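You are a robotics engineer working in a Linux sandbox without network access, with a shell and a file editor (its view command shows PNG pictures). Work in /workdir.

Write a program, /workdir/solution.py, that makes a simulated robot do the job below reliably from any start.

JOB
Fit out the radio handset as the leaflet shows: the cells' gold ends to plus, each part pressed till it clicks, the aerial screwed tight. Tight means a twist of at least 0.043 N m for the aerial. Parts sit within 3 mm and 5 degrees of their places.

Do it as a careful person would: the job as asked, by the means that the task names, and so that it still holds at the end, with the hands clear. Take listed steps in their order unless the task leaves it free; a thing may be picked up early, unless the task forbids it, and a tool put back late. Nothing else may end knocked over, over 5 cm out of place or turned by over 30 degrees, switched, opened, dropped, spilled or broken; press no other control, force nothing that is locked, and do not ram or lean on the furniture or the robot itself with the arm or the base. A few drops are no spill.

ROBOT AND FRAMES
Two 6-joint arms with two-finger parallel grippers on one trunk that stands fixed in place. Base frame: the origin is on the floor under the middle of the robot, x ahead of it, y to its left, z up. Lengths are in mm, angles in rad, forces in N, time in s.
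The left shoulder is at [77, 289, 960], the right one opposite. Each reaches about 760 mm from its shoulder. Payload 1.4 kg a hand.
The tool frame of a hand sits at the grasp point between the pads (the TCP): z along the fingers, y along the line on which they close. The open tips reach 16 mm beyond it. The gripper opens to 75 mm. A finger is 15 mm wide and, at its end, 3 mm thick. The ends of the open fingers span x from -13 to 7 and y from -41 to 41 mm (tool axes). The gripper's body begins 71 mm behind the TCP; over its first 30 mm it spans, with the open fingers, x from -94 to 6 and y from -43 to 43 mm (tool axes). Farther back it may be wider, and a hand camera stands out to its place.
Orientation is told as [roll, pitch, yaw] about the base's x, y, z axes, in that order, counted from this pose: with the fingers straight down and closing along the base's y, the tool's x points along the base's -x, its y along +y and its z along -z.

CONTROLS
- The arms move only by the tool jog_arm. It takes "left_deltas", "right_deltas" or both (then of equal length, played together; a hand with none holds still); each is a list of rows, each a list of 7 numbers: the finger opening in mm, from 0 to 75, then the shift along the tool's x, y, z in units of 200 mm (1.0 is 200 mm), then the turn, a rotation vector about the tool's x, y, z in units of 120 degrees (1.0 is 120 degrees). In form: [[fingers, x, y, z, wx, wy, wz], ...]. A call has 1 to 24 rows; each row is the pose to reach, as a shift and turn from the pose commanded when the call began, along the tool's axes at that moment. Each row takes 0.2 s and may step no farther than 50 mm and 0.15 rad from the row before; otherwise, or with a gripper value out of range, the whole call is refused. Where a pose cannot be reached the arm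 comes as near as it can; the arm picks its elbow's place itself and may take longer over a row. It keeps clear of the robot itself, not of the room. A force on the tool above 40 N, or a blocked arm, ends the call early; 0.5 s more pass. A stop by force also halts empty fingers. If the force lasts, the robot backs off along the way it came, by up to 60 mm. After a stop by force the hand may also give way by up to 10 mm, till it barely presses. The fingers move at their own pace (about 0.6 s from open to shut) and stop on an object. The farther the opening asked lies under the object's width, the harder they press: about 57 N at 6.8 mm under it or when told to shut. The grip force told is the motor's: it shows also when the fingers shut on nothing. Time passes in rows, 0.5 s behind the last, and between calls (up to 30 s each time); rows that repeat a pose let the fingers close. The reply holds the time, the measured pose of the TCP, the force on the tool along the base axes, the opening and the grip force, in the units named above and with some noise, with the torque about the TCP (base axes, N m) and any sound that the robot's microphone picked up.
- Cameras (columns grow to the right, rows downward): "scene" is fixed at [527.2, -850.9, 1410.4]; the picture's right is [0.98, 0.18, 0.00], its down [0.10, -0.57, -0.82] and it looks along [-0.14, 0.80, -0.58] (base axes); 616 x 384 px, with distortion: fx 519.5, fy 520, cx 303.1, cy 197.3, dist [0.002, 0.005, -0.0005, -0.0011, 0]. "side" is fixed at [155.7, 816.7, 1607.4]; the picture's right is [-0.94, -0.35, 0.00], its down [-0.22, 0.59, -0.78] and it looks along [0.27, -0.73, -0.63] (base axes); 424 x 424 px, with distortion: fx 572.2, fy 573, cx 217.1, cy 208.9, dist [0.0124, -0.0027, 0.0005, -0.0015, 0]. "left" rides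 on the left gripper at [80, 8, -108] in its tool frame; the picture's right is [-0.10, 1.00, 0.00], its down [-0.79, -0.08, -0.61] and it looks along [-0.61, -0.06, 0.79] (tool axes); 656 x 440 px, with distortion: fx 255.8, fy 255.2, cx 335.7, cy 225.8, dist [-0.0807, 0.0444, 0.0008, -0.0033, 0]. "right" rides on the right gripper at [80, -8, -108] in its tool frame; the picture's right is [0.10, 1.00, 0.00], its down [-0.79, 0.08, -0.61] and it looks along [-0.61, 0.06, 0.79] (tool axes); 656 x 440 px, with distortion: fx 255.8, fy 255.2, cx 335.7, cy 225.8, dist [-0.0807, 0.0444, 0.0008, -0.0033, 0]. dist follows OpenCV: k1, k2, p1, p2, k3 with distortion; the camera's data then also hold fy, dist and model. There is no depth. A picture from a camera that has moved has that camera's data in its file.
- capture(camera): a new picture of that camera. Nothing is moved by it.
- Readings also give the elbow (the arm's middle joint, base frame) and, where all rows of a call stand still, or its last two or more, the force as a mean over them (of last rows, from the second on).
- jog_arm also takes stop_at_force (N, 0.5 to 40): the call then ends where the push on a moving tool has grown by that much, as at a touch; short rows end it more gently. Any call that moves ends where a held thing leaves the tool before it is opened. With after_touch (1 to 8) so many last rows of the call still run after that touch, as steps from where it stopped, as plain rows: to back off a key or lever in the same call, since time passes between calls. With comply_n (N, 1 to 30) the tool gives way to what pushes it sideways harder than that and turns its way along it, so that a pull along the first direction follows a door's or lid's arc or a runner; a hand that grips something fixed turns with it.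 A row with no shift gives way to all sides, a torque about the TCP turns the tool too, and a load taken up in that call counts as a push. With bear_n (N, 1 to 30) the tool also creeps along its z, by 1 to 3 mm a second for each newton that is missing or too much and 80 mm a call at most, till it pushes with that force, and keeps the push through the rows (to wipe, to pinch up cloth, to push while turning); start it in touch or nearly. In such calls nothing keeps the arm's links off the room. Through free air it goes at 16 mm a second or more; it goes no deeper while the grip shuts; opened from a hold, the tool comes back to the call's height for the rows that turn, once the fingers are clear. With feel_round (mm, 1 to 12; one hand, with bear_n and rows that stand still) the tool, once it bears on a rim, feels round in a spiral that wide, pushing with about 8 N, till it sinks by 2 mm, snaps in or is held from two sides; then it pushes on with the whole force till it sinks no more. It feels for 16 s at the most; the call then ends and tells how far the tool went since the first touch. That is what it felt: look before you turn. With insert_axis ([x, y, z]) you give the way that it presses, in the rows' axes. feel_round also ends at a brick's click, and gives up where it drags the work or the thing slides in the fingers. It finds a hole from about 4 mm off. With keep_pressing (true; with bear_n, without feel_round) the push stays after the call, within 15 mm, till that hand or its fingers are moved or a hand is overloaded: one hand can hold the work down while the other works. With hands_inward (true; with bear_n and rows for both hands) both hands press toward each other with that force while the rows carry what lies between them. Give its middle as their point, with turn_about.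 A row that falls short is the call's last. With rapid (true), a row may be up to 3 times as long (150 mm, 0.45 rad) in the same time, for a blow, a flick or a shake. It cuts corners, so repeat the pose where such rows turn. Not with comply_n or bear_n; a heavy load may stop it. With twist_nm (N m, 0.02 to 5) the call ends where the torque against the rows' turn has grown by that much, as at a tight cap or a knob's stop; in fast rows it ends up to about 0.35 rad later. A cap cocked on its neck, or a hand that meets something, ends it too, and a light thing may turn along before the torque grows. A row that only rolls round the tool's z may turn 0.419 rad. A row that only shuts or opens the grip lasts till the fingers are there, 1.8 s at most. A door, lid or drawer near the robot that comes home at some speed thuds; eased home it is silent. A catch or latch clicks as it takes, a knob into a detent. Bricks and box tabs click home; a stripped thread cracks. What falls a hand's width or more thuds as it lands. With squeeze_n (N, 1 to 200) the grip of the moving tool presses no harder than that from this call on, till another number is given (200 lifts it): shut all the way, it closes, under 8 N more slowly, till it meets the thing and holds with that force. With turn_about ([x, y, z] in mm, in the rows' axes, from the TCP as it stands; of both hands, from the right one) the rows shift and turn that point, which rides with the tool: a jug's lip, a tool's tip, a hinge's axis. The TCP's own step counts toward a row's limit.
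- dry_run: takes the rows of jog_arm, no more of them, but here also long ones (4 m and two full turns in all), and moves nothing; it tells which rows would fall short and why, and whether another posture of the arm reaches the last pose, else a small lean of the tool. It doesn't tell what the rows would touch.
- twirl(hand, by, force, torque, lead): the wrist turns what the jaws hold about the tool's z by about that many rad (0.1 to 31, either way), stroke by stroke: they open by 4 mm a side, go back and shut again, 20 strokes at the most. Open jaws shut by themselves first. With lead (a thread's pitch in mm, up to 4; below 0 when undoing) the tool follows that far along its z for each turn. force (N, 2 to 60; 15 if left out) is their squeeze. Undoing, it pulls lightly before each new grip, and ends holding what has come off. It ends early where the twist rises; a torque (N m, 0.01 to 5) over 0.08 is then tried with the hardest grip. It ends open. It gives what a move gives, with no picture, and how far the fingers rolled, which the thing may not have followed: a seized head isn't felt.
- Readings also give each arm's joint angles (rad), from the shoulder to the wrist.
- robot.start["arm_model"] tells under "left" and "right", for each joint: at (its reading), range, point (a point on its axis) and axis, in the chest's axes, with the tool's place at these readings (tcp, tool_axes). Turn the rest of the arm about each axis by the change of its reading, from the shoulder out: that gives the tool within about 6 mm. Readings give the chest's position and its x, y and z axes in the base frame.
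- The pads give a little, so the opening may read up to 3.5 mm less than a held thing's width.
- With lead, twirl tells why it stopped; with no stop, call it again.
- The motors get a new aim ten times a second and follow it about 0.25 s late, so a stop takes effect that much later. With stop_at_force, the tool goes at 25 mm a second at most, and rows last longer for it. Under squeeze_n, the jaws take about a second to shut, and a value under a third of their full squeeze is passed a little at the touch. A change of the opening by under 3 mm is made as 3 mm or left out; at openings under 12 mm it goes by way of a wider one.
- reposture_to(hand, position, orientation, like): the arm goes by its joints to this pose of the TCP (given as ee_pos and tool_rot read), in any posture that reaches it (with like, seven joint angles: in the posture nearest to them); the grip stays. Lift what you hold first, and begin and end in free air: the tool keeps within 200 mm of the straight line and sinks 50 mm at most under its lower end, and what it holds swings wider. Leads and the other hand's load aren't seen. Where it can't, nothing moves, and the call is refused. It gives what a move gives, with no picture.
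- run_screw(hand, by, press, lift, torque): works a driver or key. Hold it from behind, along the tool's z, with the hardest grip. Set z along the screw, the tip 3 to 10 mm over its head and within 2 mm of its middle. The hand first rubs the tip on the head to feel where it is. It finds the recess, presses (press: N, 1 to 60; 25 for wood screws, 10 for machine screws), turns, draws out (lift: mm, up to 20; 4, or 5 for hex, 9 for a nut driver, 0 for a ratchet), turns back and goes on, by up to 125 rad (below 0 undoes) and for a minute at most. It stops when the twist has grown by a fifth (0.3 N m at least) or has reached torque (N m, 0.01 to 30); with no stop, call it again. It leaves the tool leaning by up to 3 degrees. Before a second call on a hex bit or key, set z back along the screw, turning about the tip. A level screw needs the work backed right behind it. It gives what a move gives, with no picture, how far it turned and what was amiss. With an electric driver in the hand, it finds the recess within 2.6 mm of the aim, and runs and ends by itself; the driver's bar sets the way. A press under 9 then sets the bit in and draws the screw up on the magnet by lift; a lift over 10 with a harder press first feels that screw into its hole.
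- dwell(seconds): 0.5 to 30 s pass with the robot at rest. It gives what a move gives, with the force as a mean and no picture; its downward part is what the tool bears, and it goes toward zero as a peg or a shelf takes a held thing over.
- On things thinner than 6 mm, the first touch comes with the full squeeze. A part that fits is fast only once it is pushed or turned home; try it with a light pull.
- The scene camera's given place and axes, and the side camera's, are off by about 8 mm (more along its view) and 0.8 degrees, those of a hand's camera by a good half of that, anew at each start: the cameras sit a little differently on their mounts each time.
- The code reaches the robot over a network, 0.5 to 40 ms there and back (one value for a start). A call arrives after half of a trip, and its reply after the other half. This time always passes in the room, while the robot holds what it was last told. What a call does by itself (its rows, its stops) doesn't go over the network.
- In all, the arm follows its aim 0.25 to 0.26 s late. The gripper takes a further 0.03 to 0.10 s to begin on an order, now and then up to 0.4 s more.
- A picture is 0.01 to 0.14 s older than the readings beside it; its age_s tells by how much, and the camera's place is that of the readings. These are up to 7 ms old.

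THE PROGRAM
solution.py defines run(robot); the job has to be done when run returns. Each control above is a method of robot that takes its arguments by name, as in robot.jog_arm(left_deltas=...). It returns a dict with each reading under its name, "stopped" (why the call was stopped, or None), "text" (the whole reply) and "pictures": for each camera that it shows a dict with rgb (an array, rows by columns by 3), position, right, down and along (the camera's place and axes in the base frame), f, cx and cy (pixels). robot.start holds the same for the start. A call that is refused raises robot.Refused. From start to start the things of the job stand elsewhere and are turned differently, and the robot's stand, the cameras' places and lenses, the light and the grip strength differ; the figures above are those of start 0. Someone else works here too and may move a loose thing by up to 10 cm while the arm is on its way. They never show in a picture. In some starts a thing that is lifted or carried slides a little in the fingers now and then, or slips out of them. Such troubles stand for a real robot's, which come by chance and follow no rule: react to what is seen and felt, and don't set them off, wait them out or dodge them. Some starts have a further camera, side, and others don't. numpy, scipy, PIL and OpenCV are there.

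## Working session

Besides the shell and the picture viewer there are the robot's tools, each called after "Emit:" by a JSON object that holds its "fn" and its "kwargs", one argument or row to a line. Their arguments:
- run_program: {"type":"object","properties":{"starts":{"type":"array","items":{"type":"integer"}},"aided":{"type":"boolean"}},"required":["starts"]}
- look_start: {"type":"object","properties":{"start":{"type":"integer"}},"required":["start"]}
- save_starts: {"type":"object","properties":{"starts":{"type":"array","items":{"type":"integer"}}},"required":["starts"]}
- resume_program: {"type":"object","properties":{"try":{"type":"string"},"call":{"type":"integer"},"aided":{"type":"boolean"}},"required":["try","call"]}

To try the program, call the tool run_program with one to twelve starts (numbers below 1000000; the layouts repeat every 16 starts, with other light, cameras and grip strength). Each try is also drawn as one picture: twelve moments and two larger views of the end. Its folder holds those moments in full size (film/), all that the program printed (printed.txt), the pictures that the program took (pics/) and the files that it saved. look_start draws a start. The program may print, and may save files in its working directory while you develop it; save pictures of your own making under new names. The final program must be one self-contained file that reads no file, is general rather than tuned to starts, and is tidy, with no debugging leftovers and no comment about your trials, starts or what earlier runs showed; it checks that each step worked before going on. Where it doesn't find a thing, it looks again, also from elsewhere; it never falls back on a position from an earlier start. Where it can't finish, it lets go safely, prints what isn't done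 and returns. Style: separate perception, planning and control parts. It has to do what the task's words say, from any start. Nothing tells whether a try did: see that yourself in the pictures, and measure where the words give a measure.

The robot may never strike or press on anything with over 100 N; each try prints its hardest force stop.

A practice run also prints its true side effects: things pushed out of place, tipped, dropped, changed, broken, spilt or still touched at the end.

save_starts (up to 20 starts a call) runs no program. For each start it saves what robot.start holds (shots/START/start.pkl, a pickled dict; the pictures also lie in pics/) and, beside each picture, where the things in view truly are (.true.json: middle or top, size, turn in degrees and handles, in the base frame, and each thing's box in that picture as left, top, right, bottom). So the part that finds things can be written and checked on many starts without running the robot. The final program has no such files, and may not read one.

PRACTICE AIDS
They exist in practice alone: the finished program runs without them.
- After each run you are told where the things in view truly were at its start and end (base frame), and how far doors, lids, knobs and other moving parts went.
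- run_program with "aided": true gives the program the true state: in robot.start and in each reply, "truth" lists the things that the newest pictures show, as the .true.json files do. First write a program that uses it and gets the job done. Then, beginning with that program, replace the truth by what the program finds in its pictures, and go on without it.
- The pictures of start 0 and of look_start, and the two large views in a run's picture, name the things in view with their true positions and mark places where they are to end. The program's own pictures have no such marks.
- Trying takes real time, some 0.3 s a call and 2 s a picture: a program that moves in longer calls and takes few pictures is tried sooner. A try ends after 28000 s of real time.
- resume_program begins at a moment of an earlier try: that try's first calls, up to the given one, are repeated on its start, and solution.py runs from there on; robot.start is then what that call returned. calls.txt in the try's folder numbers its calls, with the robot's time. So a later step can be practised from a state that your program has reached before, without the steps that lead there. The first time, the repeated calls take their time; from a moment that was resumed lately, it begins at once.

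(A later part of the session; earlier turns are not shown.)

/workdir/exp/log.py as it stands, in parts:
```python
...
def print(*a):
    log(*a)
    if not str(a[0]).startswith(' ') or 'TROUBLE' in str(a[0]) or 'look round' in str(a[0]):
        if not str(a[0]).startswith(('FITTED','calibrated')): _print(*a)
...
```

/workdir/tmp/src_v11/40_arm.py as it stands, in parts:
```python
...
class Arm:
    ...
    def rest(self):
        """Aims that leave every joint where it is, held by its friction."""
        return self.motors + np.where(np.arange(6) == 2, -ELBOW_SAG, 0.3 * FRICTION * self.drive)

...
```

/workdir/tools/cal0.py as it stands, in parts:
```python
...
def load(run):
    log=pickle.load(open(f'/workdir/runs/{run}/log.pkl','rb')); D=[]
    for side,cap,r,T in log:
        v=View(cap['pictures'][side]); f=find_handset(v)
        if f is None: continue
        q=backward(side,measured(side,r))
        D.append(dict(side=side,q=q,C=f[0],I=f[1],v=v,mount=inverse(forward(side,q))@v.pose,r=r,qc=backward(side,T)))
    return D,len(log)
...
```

Emit:
{"fn": "run_program", "kwargs": {
  "starts": [410,411,412,413,414,415,416,417,418,419]
}}

```text
start 410: the program ran to its end; ended at 1095 s after 527 calls; force stops 0; side effects: none; picture: runs/065_start410/film.png
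truly, at the start (base frame, mm): radio handset middle [516.0, -98.0, 767.0], turned 137.0 degrees; green cell middle [513.0, -336.0, 747.0], turned -165.0 degrees; green cell middle [636.0, -264.0, 747.0], turned 52.0 degrees; cell cover middle [511.0, 108.0, 752.0], turned -116.0 degrees; crystal middle [587.0, 43.0, 744.0], turned 63.0 degrees; red stick knob middle [393.0, 60.0, 750.0], turned -17.0 degrees; blue stick knob middle [421.0, 126.0, 750.0], turned 66.0 degrees; aerial middle [541.0, -274.0, 798.0], turned -97.0 degrees; cell holder middle [489.0, -267.0, 750.0], turned -97.0 degrees; black two-by-two sloped brick middle [455.0, -425.0, 752.0], turned 94.0 degrees; black two-by-two sloped brick middle [530.0, -425.0, 752.0], turned 97.0 degrees
truly, at the end (base frame, mm): radio handset middle [516.0, -98.0, 767.0], turned 139.0 degrees; green cell middle [520.0, -94.0, 781.0], turned 138.0 degrees; green cell middle [540.0, -71.0, 781.0], turned 138.0 degrees; cell cover middle [530.0, -82.0, 782.0], turned 139.0 degrees; crystal middle [519.0, -155.0, 782.0], turned -40.0 degrees; red stick knob middle [566.0, -132.0, 794.0], turned -54.0 degrees; blue stick knob middle [476.0, -53.0, 794.0], turned 12.0 degrees; aerial middle [490.0, -128.0, 825.0], turned -23.0 degrees; black two-by-two sloped brick middle [455.0, -425.0, 752.0], turned 94.0 degrees; cell holder middle [487.0, -267.0, 750.0], turned -98.0 degrees; black two-by-two sloped brick middle [530.0, -425.0, 752.0], turned 97.0 degrees; yellow two-by-two sloped brick middle [455.0, -515.0, 752.0], turned 87.0 degrees
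truly, parts that move: toy wheel turns from 0 (shut) to 360 (open) degrees: 0 at the start, 0 to 0 on the way, 0 at the end
The handset is fitted out.

start 411: the program ran to its end; ended at 967 s after 472 calls; force stops 0; side effects: none; picture: runs/065_start411/film.png
truly, at the start (base frame, mm): radio handset middle [441.0, 97.0, 767.0], turned 179.0 degrees; green cell middle [506.0, -156.0, 747.0], turned 157.0 degrees; green cell middle [360.0, 11.0, 747.0], turned 141.0 degrees; cell cover middle [573.0, 220.0, 752.0], turned -74.0 degrees; crystal middle [496.0, 194.0, 744.0], turned -125.0 degrees; red stick knob middle [579.0, 89.0, 750.0], turned 128.0 degrees; blue stick knob middle [341.0, -54.0, 750.0], turned 119.0 degrees; aerial middle [546.0, -112.0, 798.0], turned -117.0 degrees; cell holder middle [500.0, -88.0, 750.0], turned -117.0 degrees; black two-by-two sloped brick middle [405.0, -275.0, 752.0], turned 94.0 degrees; black two-by-two sloped brick middle [480.0, -275.0, 752.0], turned 97.0 degrees; yellow two-by-two sloped brick middle [405.0, -365.0, 752.0], turned 87.0 degrees; red two-by-two sloped brick middle [555.0, -275.0, 752.0], turned -90.0 degrees; red two-by-two sloped brick middle [480.0, -365.0, 752.0], turned 92.0 degrees; grey two-by-four building plate middle [555.0, -365.0, 745.0], turned -82.0 degrees; toy wheel middle [485.0, -461.0, 754.0], turned to 0.0 degrees (shut 0.0, open 360.0)
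truly, at the end (base frame, mm): radio handset middle [440.0, 96.0, 767.0], turned 179.0 degrees; green cell middle [441.0, 132.0, 781.0], turned 178.0 degrees; green cell middle [440.0, 102.0, 781.0], turned -180.0 degrees; cell cover middle [441.0, 117.0, 782.0], turned -1.0 degrees; crystal middle [479.0, 54.0, 782.0], turned -2.0 degrees; red stick knob middle [500.0, 102.0, 794.0], turned 132.0 degrees; blue stick knob middle [380.0, 105.0, 794.0], turned -49.0 degrees; aerial middle [439.0, 56.0, 825.0], turned -42.0 degrees; black two-by-two sloped brick middle [405.0, -275.0, 752.0], turned 94.0 degrees; yellow two-by-two sloped brick middle [405.0, -365.0, 752.0], turned 87.0 degrees; black two-by-two sloped brick middle [480.0, -275.0, 752.0], turned 97.0 degrees; red two-by-two sloped brick middle [480.0, -365.0, 752.0], turned 92.0 degrees; toy wheel middle [485.0, -461.0, 754.0], turned to 0.0 degrees (shut 0.0, open 360.0); red two-by-two sloped brick middle [555.0, -275.0, 752.0], turned -90.0 degrees; grey two-by-four building plate middle [555.0, -365.0, 745.0], turned -82.0 degrees; dark grey wheeled base middle [525.0, -510.0, 758.0], turned -90.0 degrees
truly, parts that move: toy wheel turns from 0 (shut) to 360 (open) degrees: 0 at the start, 0 to 0 on the way, 0 at the end
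The handset is fitted out.

start 412: the program ran to its end; ended at 1068 s after 520 calls; force stops 0; side effects: none; picture: runs/065_start412/film.png
truly, at the start (base frame, mm): radio handset middle [345.0, 84.0, 767.0], turned -147.0 degrees; green cell middle [466.0, -95.0, 747.0], turned 112.0 degrees; green cell middle [300.0, -202.0, 747.0], turned -60.0 degrees; cell cover middle [521.0, 26.0, 752.0], turned -53.0 degrees; crystal middle [550.0, 187.0, 744.0], turned -166.0 degrees; red stick knob middle [538.0, 143.0, 750.0], turned 30.0 degrees; blue stick knob middle [620.0, 81.0, 750.0], turned 153.0 degrees; aerial middle [293.0, -89.0, 798.0], turned -137.0 degrees; cell holder middle [257.0, -51.0, 750.0], turned -137.0 degrees; black two-by-two sloped brick middle [127.0, -163.0, 752.0], turned 49.0 degrees; black two-by-two sloped brick middle [180.0, -216.0, 752.0], turned 52.0 degrees; red two-by-two sloped brick middle [233.0, -269.0, 752.0], turned -135.0 degrees; red two-by-two sloped brick middle [117.0, -279.0, 752.0], turned 47.0 degrees; grey two-by-four building plate middle [170.0, -332.0, 745.0], turned -127.0 degrees; leaflet middle [614.0, -150.0, 873.0], turned -137.0 degrees
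truly, at the end (base frame, mm): radio handset middle [345.0, 83.0, 767.0], turned -146.0 degrees; green cell middle [325.0, 113.0, 781.0], turned -148.0 degrees; green cell middle [342.0, 88.0, 781.0], turned -146.0 degrees; cell cover middle [333.0, 100.0, 782.0], turned 34.0 degrees; crystal middle [401.0, 72.0, 782.0], turned 35.0 degrees; red stick knob middle [390.0, 123.0, 794.0], turned 147.0 degrees; blue stick knob middle [291.0, 56.0, 794.0], turned 65.0 degrees; aerial middle [367.0, 50.0, 825.0], turned -60.0 degrees; red two-by-two sloped brick middle [233.0, -269.0, 752.0], turned -135.0 degrees; grey two-by-four building plate middle [170.0, -332.0, 745.0], turned -127.0 degrees; black two-by-two sloped brick middle [180.0, -216.0, 752.0], turned 52.0 degrees; leaflet middle [201.0, -568.0, 873.0], turned -135.0 degrees; red two-by-two sloped brick middle [117.0, -279.0, 752.0], turned 47.0 degrees; black two-by-two sloped brick middle [127.0, -163.0, 752.0], turned 49.0 degrees; leaflet middle [614.0, -150.0, 873.0], turned -137.0 degrees; cell holder middle [257.0, -50.0, 750.0], turned -137.0 degrees
truly, parts that move: toy wheel turns from 0 (shut) to 360 (open) degrees: 0 at the start, 0 to 0 on the way, 0 at the end
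The handset is fitted out.

start 413: the program ran to its end; ended at 1102 s after 530 calls; force stops 0; side effects: none; picture: runs/065_start413/film.png
truly, at the start (base frame, mm): radio handset middle [455.0, 110.0, 767.0], turned -90.0 degrees; green cell middle [595.0, -16.0, 747.0], turned 80.0 degrees; green cell middle [382.0, -3.0, 747.0], turned -161.0 degrees; cell cover middle [575.0, 86.0, 752.0], turned -170.0 degrees; crystal middle [347.0, 275.0, 744.0], turned 98.0 degrees; red stick knob middle [498.0, 254.0, 750.0], turned -41.0 degrees; blue stick knob middle [342.0, 68.0, 750.0], turned -90.0 degrees; aerial middle [514.0, -124.0, 798.0], turned -112.0 degrees; yellow two-by-two sloped brick middle [405.0, -315.0, 752.0], turned 87.0 degrees; toy wheel middle [485.0, -411.0, 754.0], turned to 0.0 degrees (shut 0.0, open 360.0); red two-by-two sloped brick middle [480.0, -315.0, 752.0], turned 92.0 degrees; black two-by-two sloped brick middle [405.0, -225.0, 752.0], turned 94.0 degrees; toy wheel middle [485.0, -509.0, 754.0], turned to 0.0 degrees (shut 0.0, open 360.0); dark grey wheeled base middle [525.0, -460.0, 758.0], turned -90.0 degrees; black two-by-two sloped brick middle [480.0, -225.0, 752.0], turned 97.0 degrees; toy wheel middle [565.0, -411.0, 754.0], turned to 0.0 degrees (shut 0.0, open 360.0)
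truly, at the end (base frame, mm): radio handset middle [456.0, 111.0, 767.0], turned -92.0 degrees; green cell middle [420.0, 112.0, 782.0], turned -93.0 degrees; green cell middle [450.0, 111.0, 781.0], turned -92.0 degrees; cell cover middle [435.0, 112.0, 782.0], turned 88.0 degrees; crystal middle [498.0, 150.0, 782.0], turned 88.0 degrees; red stick knob middle [450.0, 171.0, 794.0], turned 146.0 degrees; blue stick knob middle [446.0, 51.0, 794.0], turned -34.0 degrees; aerial middle [496.0, 110.0, 825.0], turned -52.0 degrees; yellow two-by-two sloped brick middle [405.0, -315.0, 752.0], turned 87.0 degrees; black two-by-two sloped brick middle [405.0, -225.0, 752.0], turned 94.0 degrees; red two-by-two sloped brick middle [480.0, -315.0, 752.0], turned 92.0 degrees; black two-by-two sloped brick middle [480.0, -225.0, 752.0], turned 97.0 degrees; toy wheel middle [485.0, -411.0, 754.0], turned to 0.0 degrees (shut 0.0, open 360.0); dark grey wheeled base middle [525.0, -460.0, 758.0], turned -90.0 degrees; grey two-by-four building plate middle [555.0, -315.0, 745.0], turned -82.0 degrees; red two-by-two sloped brick middle [555.0, -225.0, 752.0], turned -90.0 degrees
truly, parts that move: toy wheel turns from 0 (shut) to 360 (open) degrees: 0 at the start, 0 to 0 on the way, 0 at the end; toy wheel turns from 0 (shut) to 360 (open) degrees: 0 at the start, 0 to 0 on the way, 0 at the end; toy wheel turns from 0 (shut) to 360 (open) degrees: 0 at the start, 0 to 0 on the way, 0 at the end; toy wheel turns from 0 (shut) to 360 (open) degrees: 0 at the start, 0 to 0 on the way, 0 at the end
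The handset is fitted out.

start 414: the program ran to its end; ended at 1244 s after 611 calls; force stops 0; side effects: none; picture: runs/065_start414/film.png
truly, at the start (base frame, mm): radio handset middle [469.0, 9.0, 767.0], turned -80.0 degrees; green cell middle [621.0, -68.0, 747.0], turned 102.0 degrees; green cell middle [625.0, -181.0, 747.0], turned -158.0 degrees; cell cover middle [602.0, 96.0, 752.0], turned 102.0 degrees; crystal middle [368.0, 63.0, 744.0], turned -11.0 degrees; red stick knob middle [533.0, 244.0, 750.0], turned 14.0 degrees; blue stick knob middle [445.0, 133.0, 750.0], turned -122.0 degrees; aerial middle [518.0, -165.0, 798.0], turned -92.0 degrees; cell holder middle [466.0, -163.0, 750.0], turned -92.0 degrees; black two-by-two sloped brick middle [455.0, -325.0, 752.0], turned 94.0 degrees; black two-by-two sloped brick middle [530.0, -325.0, 752.0], turned 97.0 degrees; yellow two-by-two sloped brick middle [455.0, -415.0, 752.0], turned 87.0 degrees; red two-by-two sloped brick middle [605.0, -325.0, 752.0], turned -90.0 degrees; red two-by-two sloped brick middle [530.0, -415.0, 752.0], turned 92.0 degrees
truly, at the end (base frame, mm): radio handset middle [468.0, 12.0, 767.0], turned -80.0 degrees; green cell middle [433.0, 5.0, 781.0], turned -79.0 degrees; green cell middle [462.0, 10.0, 782.0], turned -82.0 degrees; cell cover middle [448.0, 8.0, 782.0], turned 101.0 degrees; crystal middle [501.0, 58.0, 782.0], turned -79.0 degrees; red stick knob middle [450.0, 69.0, 794.0], turned -92.0 degrees; blue stick knob middle [471.0, -49.0, 794.0], turned 173.0 degrees; aerial middle [508.0, 19.0, 825.0], turned -47.0 degrees; black two-by-two sloped brick middle [455.0, -325.0, 752.0], turned 94.0 degrees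; yellow two-by-two sloped brick middle [455.0, -415.0, 752.0], turned 87.0 degrees; black two-by-two sloped brick middle [530.0, -325.0, 752.0], turned 97.0 degrees; cell holder middle [464.0, -164.0, 750.0], turned -93.0 degrees; red two-by-two sloped brick middle [530.0, -415.0, 752.0], turned 92.0 degrees; red two-by-two sloped brick middle [605.0, -325.0, 752.0], turned -90.0 degrees; toy wheel middle [535.0, -511.0, 754.0], turned to 0.0 degrees (shut 0.0, open 360.0)
truly, parts that move: toy wheel turns from 0 (shut) to 360 (open) degrees: 0 at the start, 0 to 0 on the way, 0 at the end
The handset is fitted out.

start 415: the program ran to its end; ended at 1177 s after 566 calls; force stops 0; side effects: none; picture: runs/065_start415/film.png
truly, at the start (base frame, mm): radio handset middle [540.0, 68.0, 767.0], turned 171.0 degrees; green cell middle [400.0, -134.0, 747.0], turned 150.0 degrees; green cell middle [623.0, -112.0, 747.0], turned -175.0 degrees; cell cover middle [537.0, 215.0, 752.0], turned 58.0 degrees; crystal middle [448.0, 199.0, 744.0], turned 170.0 degrees; red stick knob middle [392.0, 268.0, 750.0], turned -140.0 degrees; blue stick knob middle [406.0, 185.0, 750.0], turned 175.0 degrees; aerial middle [506.0, -57.0, 798.0], turned -79.0 degrees; cell holder middle [455.0, -68.0, 750.0], turned -79.0 degrees; black two-by-two sloped brick middle [455.0, -225.0, 752.0], turned 94.0 degrees; black two-by-two sloped brick middle [530.0, -225.0, 752.0], turned 97.0 degrees; yellow two-by-two sloped brick middle [455.0, -315.0, 752.0], turned 87.0 degrees; red two-by-two sloped brick middle [530.0, -315.0, 752.0], turned 92.0 degrees
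truly, at the end (base frame, mm): radio handset middle [540.0, 67.0, 767.0], turned 171.0 degrees; green cell middle [541.0, 73.0, 781.0], turned 173.0 degrees; green cell middle [546.0, 103.0, 781.0], turned 168.0 degrees; cell cover middle [544.0, 88.0, 782.0], turned -9.0 degrees; crystal middle [573.0, 20.0, 782.0], turned 171.0 degrees; red stick knob middle [601.0, 65.0, 794.0], turned 138.0 degrees; blue stick knob middle [482.0, 85.0, 794.0], turned -169.0 degrees; aerial middle [534.0, 28.0, 825.0], turned -16.0 degrees; yellow two-by-two sloped brick middle [455.0, -315.0, 752.0], turned 87.0 degrees; black two-by-two sloped brick middle [455.0, -225.0, 752.0], turned 94.0 degrees; red two-by-two sloped brick middle [530.0, -315.0, 752.0], turned 92.0 degrees; black two-by-two sloped brick middle [530.0, -225.0, 752.0], turned 97.0 degrees; toy wheel middle [535.0, -411.0, 754.0], turned to 0.0 degrees (shut 0.0, open 360.0); dark grey wheeled base middle [575.0, -460.0, 758.0], turned -90.0 degrees; cell holder middle [453.0, -64.0, 750.0], turned -79.0 degrees; toy wheel middle [535.0, -509.0, 754.0], turned to 0.0 degrees (shut 0.0, open 360.0)
truly, parts that move: toy wheel turns from 0 (shut) to 360 (open) degrees: 0 at the start, 0 to 0 on the way, 0 at the end; toy wheel turns from 0 (shut) to 360 (open) degrees: 0 at the start, 0 to 0 on the way, 0 at the end; toy wheel turns from 0 (shut) to 360 (open) degrees: 0 at the start, 0 to 0 on the way, 0 at the end
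The handset is fitted out.

start 416: the program ran to its end; ended at 1021 s after 506 calls; force stops 0; side effects: none; picture: runs/065_start416/film.png
truly, at the start (base frame, mm): radio handset middle [512.0, -40.0, 767.0], turned -15.0 degrees; green cell middle [528.0, -178.0, 747.0], turned 19.0 degrees; green cell middle [544.0, -258.0, 747.0], turned -81.0 degrees; cell cover middle [456.0, 128.0, 752.0], turned 62.0 degrees; crystal middle [372.0, -50.0, 744.0], turned 130.0 degrees; red stick knob middle [329.0, 32.0, 750.0], turned 69.0 degrees; blue stick knob middle [362.0, 156.0, 750.0], turned 93.0 degrees; aerial middle [482.0, -198.0, 798.0], turned -77.0 degrees; yellow two-by-two sloped brick middle [405.0, -465.0, 752.0], turned 87.0 degrees; black two-by-two sloped brick middle [405.0, -375.0, 752.0], turned 94.0 degrees; red two-by-two sloped brick middle [480.0, -465.0, 752.0], turned 92.0 degrees; toy wheel middle [485.0, -561.0, 754.0], turned to 0.0 degrees (shut 0.0, open 360.0); black two-by-two sloped brick middle [480.0, -375.0, 752.0], turned 97.0 degrees; toy wheel middle [485.0, -659.0, 754.0], turned to 0.0 degrees (shut 0.0, open 360.0); dark grey wheeled base middle [525.0, -610.0, 758.0], turned -90.0 degrees; grey two-by-four building plate middle [555.0, -465.0, 745.0], turned -82.0 degrees
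truly, at the end (base frame, mm): radio handset middle [511.0, -39.0, 767.0], turned -16.0 degrees; green cell middle [510.0, -45.0, 781.0], turned -18.0 degrees; green cell middle [501.0, -73.0, 782.0], turned -19.0 degrees; cell cover middle [505.0, -59.0, 782.0], turned -16.0 degrees; crystal middle [484.0, 12.0, 782.0], turned 164.0 degrees; red stick knob middle [451.0, -30.0, 794.0], turned 39.0 degrees; blue stick knob middle [567.0, -63.0, 794.0], turned 66.0 degrees; aerial middle [522.0, 0.0, 825.0], turned -3.0 degrees; black two-by-two sloped brick middle [405.0, -375.0, 752.0], turned 94.0 degrees; cell holder middle [428.0, -211.0, 750.0], turned -77.0 degrees; black two-by-two sloped brick middle [480.0, -375.0, 752.0], turned 97.0 degrees; yellow two-by-two sloped brick middle [405.0, -465.0, 752.0], turned 87.0 degrees; red two-by-two sloped brick middle [480.0, -465.0, 752.0], turned 92.0 degrees; red two-by-two sloped brick middle [555.0, -375.0, 752.0], turned -90.0 degrees; grey two-by-four building plate middle [555.0, -465.0, 745.0], turned -82.0 degrees
truly, parts that move: toy wheel turns from 0 (shut) to 360 (open) degrees: 0 at the start, 0 to 0 on the way, 0 at the end; toy wheel turns from 0 (shut) to 360 (open) degrees: 0 at the start, 0 to 0 on the way, 0 at the end; toy wheel turns from 0 (shut) to 360 (open) degrees: 0 at the start, 0 to 0 on the way, 0 at the end
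The handset is fitted out.

start 417: the program ran to its end; ended at 1139 s after 553 calls; force stops 0; side effects: none; picture: runs/065_start417/film.png
truly, at the start (base frame, mm): radio handset middle [522.0, 122.0, 767.0], turned -148.0 degrees; green cell middle [470.0, -12.0, 752.0], turned -93.0 degrees; green cell middle [447.0, -125.0, 747.0], turned 16.0 degrees; cell cover middle [352.0, 49.0, 752.0], turned 43.0 degrees; crystal middle [346.0, 222.0, 744.0], turned -102.0 degrees; red stick knob middle [389.0, 289.0, 750.0], turned 104.0 degrees; blue stick knob middle [544.0, 309.0, 750.0], turned 7.0 degrees; aerial middle [492.0, -62.0, 798.0], turned -90.0 degrees; yellow two-by-two sloped brick middle [405.0, -315.0, 752.0], turned 87.0 degrees; toy wheel middle [485.0, -411.0, 754.0], turned to 0.0 degrees (shut 0.0, open 360.0); red two-by-two sloped brick middle [480.0, -315.0, 752.0], turned 92.0 degrees; black two-by-two sloped brick middle [405.0, -225.0, 752.0], turned 94.0 degrees; toy wheel middle [485.0, -509.0, 754.0], turned to 0.0 degrees (shut 0.0, open 360.0); dark grey wheeled base middle [525.0, -460.0, 758.0], turned -90.0 degrees; black two-by-two sloped brick middle [480.0, -225.0, 752.0], turned 97.0 degrees; toy wheel middle [565.0, -411.0, 754.0], turned to 0.0 degrees (shut 0.0, open 360.0)
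truly, at the end (base frame, mm): radio handset middle [522.0, 124.0, 767.0], turned -147.0 degrees; cell cover middle [510.0, 141.0, 782.0], turned 33.0 degrees; crystal middle [577.0, 111.0, 782.0], turned -147.0 degrees; red stick knob middle [568.0, 163.0, 794.0], turned 61.0 degrees; blue stick knob middle [467.0, 98.0, 794.0], turned 158.0 degrees; aerial middle [543.0, 90.0, 825.0], turned -27.0 degrees; yellow two-by-two sloped brick middle [405.0, -315.0, 752.0], turned 87.0 degrees; black two-by-two sloped brick middle [405.0, -225.0, 752.0], turned 94.0 degrees; red two-by-two sloped brick middle [480.0, -315.0, 752.0], turned 92.0 degrees; black two-by-two sloped brick middle [480.0, -225.0, 752.0], turned 97.0 degrees; toy wheel middle [485.0, -411.0, 754.0], turned to 0.0 degrees (shut 0.0, open 360.0); dark grey wheeled base middle [525.0, -460.0, 758.0], turned -90.0 degrees; grey two-by-four building plate middle [555.0, -315.0, 745.0], turned -82.0 degrees; red two-by-two sloped brick middle [555.0, -225.0, 752.0], turned -90.0 degrees; toy wheel middle [485.0, -509.0, 754.0], turned to 0.0 degrees (shut 0.0, open 360.0); toy wheel middle [565.0, -411.0, 754.0], turned to 0.0 degrees (shut 0.0, open 360.0)
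truly, parts that move: toy wheel turns from 0 (shut) to 360 (open) degrees: 0 at the start, 0 to 0 on the way, 0 at the end; toy wheel turns from 0 (shut) to 360 (open) degrees: 0 at the start, 0 to 0 on the way, 0 at the end; toy wheel turns from 0 (shut) to 360 (open) degrees: 0 at the start, 0 to 0 on the way, 0 at the end; toy wheel turns from 0 (shut) to 360 (open) degrees: 0 at the start, 0 to 0 on the way, 0 at the end
The handset is fitted out.

start 418: the program ran to its end; ended at 1128 s after 555 calls; force stops 0; side effects: none; picture: runs/065_start418/film.png
truly, at the start (base frame, mm): radio handset middle [477.0, -79.0, 767.0], turned 149.0 degrees; green cell middle [627.0, 7.0, 747.0], turned -23.0 degrees; green cell middle [354.0, 1.0, 747.0], turned -66.0 degrees; cell cover middle [548.0, 58.0, 752.0], turned -26.0 degrees; crystal middle [421.0, 90.0, 744.0], turned -153.0 degrees; red stick knob middle [446.0, 167.0, 750.0], turned 113.0 degrees; blue stick knob middle [361.0, 63.0, 750.0], turned -59.0 degrees; aerial middle [689.0, -168.0, 798.0], turned -49.0 degrees; cell holder middle [650.0, -203.0, 750.0], turned -49.0 degrees; leaflet middle [735.0, 156.0, 873.0], turned -40.0 degrees
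truly, at the end (base frame, mm): radio handset middle [477.0, -80.0, 767.0], turned 151.0 degrees; green cell middle [495.0, -48.0, 781.0], turned 148.0 degrees; green cell middle [480.0, -75.0, 782.0], turned 148.0 degrees; cell cover middle [487.0, -62.0, 782.0], turned -29.0 degrees; crystal middle [492.0, -135.0, 782.0], turned 151.0 degrees; red stick knob middle [534.0, -102.0, 794.0], turned 84.0 degrees; blue stick knob middle [429.0, -44.0, 794.0], turned -112.0 degrees; aerial middle [458.0, -115.0, 825.0], turned -10.0 degrees
truly, parts that move: toy wheel turns from 0 (shut) to 360 (open) degrees: 0 at the start, 0 to 0 on the way, 0 at the end; toy wheel turns from 0 (shut) to 360 (open) degrees: 0 at the start, 0 to 0 on the way, 0 at the end; toy wheel turns from 0 (shut) to 360 (open) degrees: 0 at the start, 0 to 0 on the way, 0 at the end
The handset is fitted out.

start 419: the program ran to its end; ended at 1083 s after 519 calls; force stops 0; side effects: none; picture: runs/065_start419/film.png
truly, at the start (base frame, mm): radio handset middle [481.0, 114.0, 767.0], turned 8.0 degrees; green cell middle [631.0, -17.0, 747.0], turned 33.0 degrees; green cell middle [500.0, -134.0, 747.0], turned -143.0 degrees; cell cover middle [609.0, 294.0, 752.0], turned 11.0 degrees; crystal middle [394.0, 237.0, 744.0], turned 71.0 degrees; red stick knob middle [559.0, 220.0, 750.0], turned 79.0 degrees; blue stick knob middle [655.0, 172.0, 750.0], turned 148.0 degrees; aerial middle [523.0, -34.0, 798.0], turned -77.0 degrees; yellow two-by-two sloped brick middle [455.0, -315.0, 752.0], turned 87.0 degrees; toy wheel middle [535.0, -411.0, 754.0], turned to 0.0 degrees (shut 0.0, open 360.0); black two-by-two sloped brick middle [455.0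, -225.0, 752.0], turned 94.0 degrees; toy wheel middle [535.0, -509.0, 754.0], turned to 0.0 degrees (shut 0.0, open 360.0); red two-by-two sloped brick middle [530.0, -315.0, 752.0], turned 92.0 degrees; dark grey wheeled base middle [575.0, -460.0, 758.0], turned -90.0 degrees; black two-by-four brick middle [530.0, -605.0, 752.0], turned -96.0 degrees; black two-by-two sloped brick middle [530.0, -225.0, 752.0], turned 97.0 degrees
truly, at the end (base frame, mm): radio handset middle [483.0, 114.0, 767.0], turned 8.0 degrees; green cell middle [488.0, 78.0, 781.0], turned 9.0 degrees; green cell middle [484.0, 108.0, 781.0], turned 7.0 degrees; cell cover middle [486.0, 93.0, 782.0], turned 8.0 degrees; crystal middle [438.0, 149.0, 782.0], turned -172.0 degrees; red stick knob middle [425.0, 97.0, 794.0], turned 67.0 degrees; blue stick knob middle [543.0, 114.0, 794.0], turned 147.0 degrees; aerial middle [477.0, 153.0, 825.0], turned -20.0 degrees; yellow two-by-two sloped brick middle [455.0, -315.0, 752.0], turned 87.0 degrees; black two-by-two sloped brick middle [455.0, -225.0, 752.0], turned 94.0 degrees; red two-by-two sloped brick middle [530.0, -315.0, 752.0], turned 92.0 degrees; black two-by-two sloped brick middle [530.0, -225.0, 752.0], turned 97.0 degrees; toy wheel middle [535.0, -411.0, 754.0], turned to 0.0 degrees (shut 0.0, open 360.0); dark grey wheeled base middle [575.0, -460.0, 758.0], turned -90.0 degrees; toy wheel middle [535.0, -509.0, 754.0], turned to 0.0 degrees (shut 0.0, open 360.0); grey two-by-four building plate middle [605.0, -315.0, 745.0], turned -82.0 degrees
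truly, parts that move: toy wheel turns from 0 (shut) to 360 (open) degrees: 0 at the start, 0 to 0 on the way, 0 at the end; toy wheel turns from 0 (shut) to 360 (open) degrees: 0 at the start, 0 to 0 on the way, 0 at the end; toy wheel turns from 0 (shut) to 360 (open) degrees: 0 at the start, 0 to 0 on the way, 0 at the end
The handset is fitted out.
```

```bash
cd /workdir && cat > tmp/chk.py <<'E'
import numpy as np
D={410:((516,-98,139),[(520,-94,781,138),(540,-71,781,138)],(530,-82,782,139),(519,-155,782,-40),(566,-132,794),(476,-53,794),(490,-128,825)),
411:((440,96,179),[(440,102,781,-180),(441,132,781,178)],(441,117,782,-1),(479,54,782,-2),(500,102,794),(380,105,794),(439,56,825)),
412:((345,83,-146),[(342,88,781,-146),(325,113,781,-148)],(333,100,782,34),(401,72,782,35),(390,123,794),(291,56,794),(367,50,825)),
413:((456,111,-92),[(450,111,781,-92),(420,112,782,-93)],(435,112,782,88),(498,150,782,88),(450,171,794),(446,51,794),(496,110,825)),
414:((468,12,-80),[(462,10,782,-82),(433,5,781,-79)],(448,8,782,101),(501,58,782,-79),(450,69,794),(471,-49,794),(508,19,825)),
415:((540,67,171),[(541,73,781,173),(546,103,781,168)],(544,88,782,-9),(573,20,782,171),(601,65,794),(482,85,794),(534,28,825)),
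416:((511,-39,-16),[(510,-45,781,-18),(501,-73,782,-19)],(505,-59,782,-16),(484,12,782,164),(451,-30,794),(567,-63,794),(522,0,825)),
417:((522,124,-147),[],(510,141,782,33),(577,111,782,-147),(568,163,794),(467,98,794),(543,90,825)),
418:((477,-80,151),[(480,-75,782,148),(495,-48,781,148)],(487,-62,782,-29),(492,-135,782,151),(534,-102,794),(429,-44,794),(458,-115,825)),
419:((483,114,8),[(484,108,781,7),(488,78,781,9)],(486,93,782,8),(438,149,782,-172),(425,97,794),(543,114,794),(477,153,825))}
S=[(-.3,-6),(-.3,-36),(0,-21),(-40,41),(-60,-8),(60,-8),(0,40)]
for k,(h,cells,*rest) in D.items():
    a=np.radians(h[2]);R=np.array([[np.cos(a),np.sin(a)],[-np.sin(a),np.cos(a)]])
    ps=list(cells)+rest; ss=S[-len(ps):]
    off=[np.linalg.norm(R@(np.array(p[:2])-h[:2])-s) for p,s in zip(ps,ss)]
    ang=[(p[3]-h[2]+180)%360-180 for p in cells]+[(p[3]-h[2]+90)%180-90 for p in rest[:2]]
    print(k,np.round(off,1),ang)
E
python3 tmp/chk.py; head -5 runs/065_start417/calls.txt; for d in runs/065_*; do echo $d $(ls $d/pics | grep -c png) $(grep -c reposture $d/calls.txt) $(grep -ci 'thud\|crack' $d/calls.txt); done; ls runs/065_start417/film
```

```text
410 [0.4 0.2 0.3 0.3 0.9 0.4 0.3] [-1, -1, 0, 1]
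411 [0.4 0.1 0.6 0.4 1.  0.2 0.3] [1, -1, 0, -1]
412 [0.2 0.1 0.5 0.6 0.3 0.2 0.4] [0, -2, 0, 1]
413 [0.5 0.6 0.3 0.6 0.3 0.3 0.4] [0, -1, 0, 0]
414 [1.3 1.2 0.8 0.7 0.8 0.7 0.6] [-2, 1, 1, 1]
415 [0.3 0.5 0.8 0.3 0.7 0.7 0.6] [2, -3, 0, 0]
416 [1.  0.6 0.3 0.6 0.2 0.6 0.6] [-2, -3, 0, 0]
417 [0.8 1.  0.4 0.3 0.9] [0, 0]
418 [0.2 0.7 0.4 0.3 0.7 0.6 0.4] [-3, -3, 0, 0]
419 [0.5 0.4 0.2 0.3 0.8 0.7 0.7] [-1, 1, 0, 0]
1 0.8 s reposture_to
2 3.3 s jog_arm
3 4.1 s reposture_to
4 7.0 s jog_arm
5 10.4 s jog_arm
runs/065_start410 98 2 0
runs/065_start411 92 2 0
runs/065_start412 108 2 0
runs/065_start413 100 2 0
runs/065_start414 119 2 0
runs/065_start415 100 2 0
runs/065_start416 102 2 0
runs/065_start417 101 2 0
runs/065_start418 98 2 0
runs/065_start419 93 2 0
00_0s.png
01_39s.png
02_86s.png
03_126s.png
04_208s.png
05_293s.png
06_365s.png
07_507s.png
08_702s.png
09_873s.png
10_1023s.png
11_1139s.png
```

View /workdir/runs/065_start417/film.png

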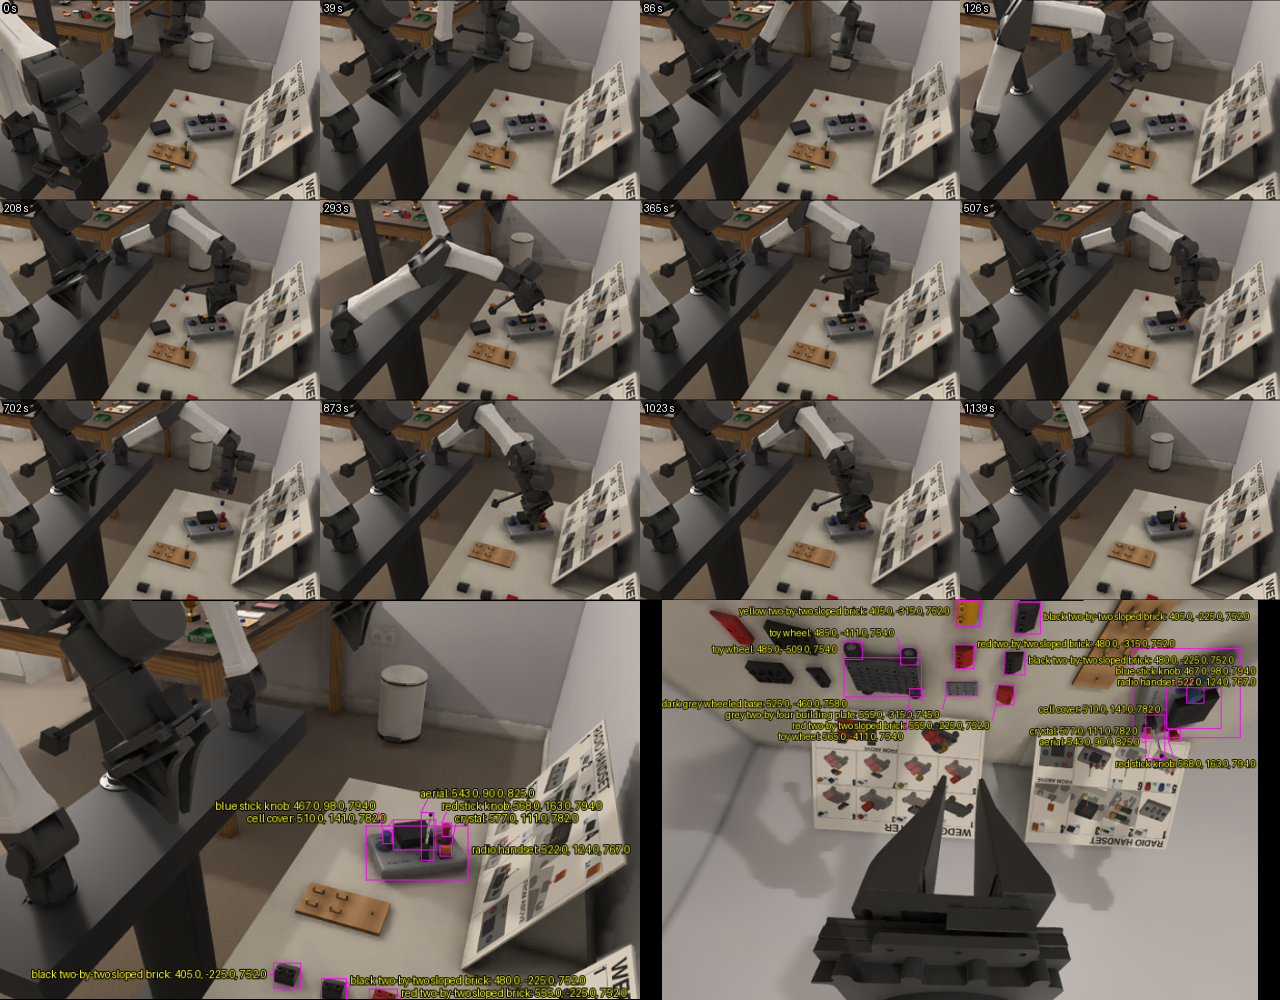

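```bash
cd /workdir && ls runs/065_start417/pics | head -6; cat > tmp/chk2.py <<'E'
import glob,json,numpy as np,os
for d in sorted(glob.glob('/workdir/runs/065_*')):
    s=''
    for f in sorted(glob.glob(d+'/pics/*.json')):
        if 'true' in f: continue
        j=json.load(open(f)); z=j.get('position',[0,0,0])[2]
        c='l' if 'left' in f else 'r' if 'right' in f else '.'
        s+=c.upper() if z>985 else c
    print(d[-3:],s)
E
python3 tmp/chk2.py
```

```text
000_left.json
000_left.png
000_right.json
000_right.png
000_scene.json
000_scene.png
410 LR..RRRRRRLLLLLLLLllLLLLRRRrRRRrrrrrrrrrrrrrrlllllllllllrrrrrrrrrrrrrrrllllllrrrrrrrrrrrrrrrrrrrrr
411 LR..RRRRRRLLLLLLLlLLllLLRRrRrRrRlllllllllllllllllllllllllllllllllllllllrrrrrllllllllllllllll
412 LR..RRRRRRLLLLLLLllLLLlLRRRrrRRrrrrRRRRRRLLLLLLrrrrrllllllllllllllllllllLlllllllllllllllllllrrrrrrrrrrrrrrrr
413 LR..RRRRRRLLLLLLLllLLlLLRRrRRrRRllllllrrrrlllllllllllllllllllllllllllllllllllrrrrrrrllllllllllllllll
414 LR..RRRRRRLLLLLLLLllLLLlRrRRrRRRrRRRRRRLLLLLLrrrrrlrrrrllllllllllllllrrrrlllllllllllllllllllllllrrrrrrrllllllllllllllll
415 LR..RRRRRRLLLLLLlLLLlLLLRRrRRRRRllllllrrrrrllllllllllrrrrrrrrrrrrrrlllllllllllllllllllllllllllllllll
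416 LR..RRRRRRLLLLLLlLLlLLlLRrRrRRRRrrrrrrrrrRRRRRRLLLLLLrrrrrrrrrrrlllllrrrrrrrrrrrrrrrrrrrrrrrrrrrrrrrrr
417 LR..RRRRRRLLLLLLLLLllLLLRRRrrrRRllllllrrrrrrlllllllllllllllllllllllllllllllllllllllllllllllllllllllll
418 LR..RRRRRRLLLLLLlLLlLlLLRrRRRRrRrrrrrrrllllrrrrrrlllllllllllrrrrrrrrrrrrrrrrrrrrrrrrrrrrrrrrrrrrrr
419 LR..RRRRRRLLLLLLLlLLllLLRRrRRrRRrrrrllllllrrrrrllllllllllllllllllllllllllllllllllllllllllllll
```

```bash
cd /workdir && cat > tmp/chk3.py <<'E'
import glob,json,numpy as np,cv2
def pics(n): return sorted(f for f in glob.glob(f'/workdir/runs/065_start{n}/pics/*.png'))
rows=[]
for n,idx in ((412,(32,33,34,47)),(414,(31,32,45,46)),(416,(38,39,40,53)),(417,(43,46,47,48))):
    p=pics(n); r=[]
    for i in idx:
        im=cv2.imread(p[i]); im=cv2.resize(im,(492,330)); cv2.putText(im,f'{n} {p[i][-14:]}',(5,20),0,.6,(0,255,255),2); r.append(im)
    rows.append(np.hstack(r))
cv2.imwrite('/workdir/tmp/m.png',np.vstack(rows))
E
python3 tmp/chk3.py
```

```text
(no output)
```

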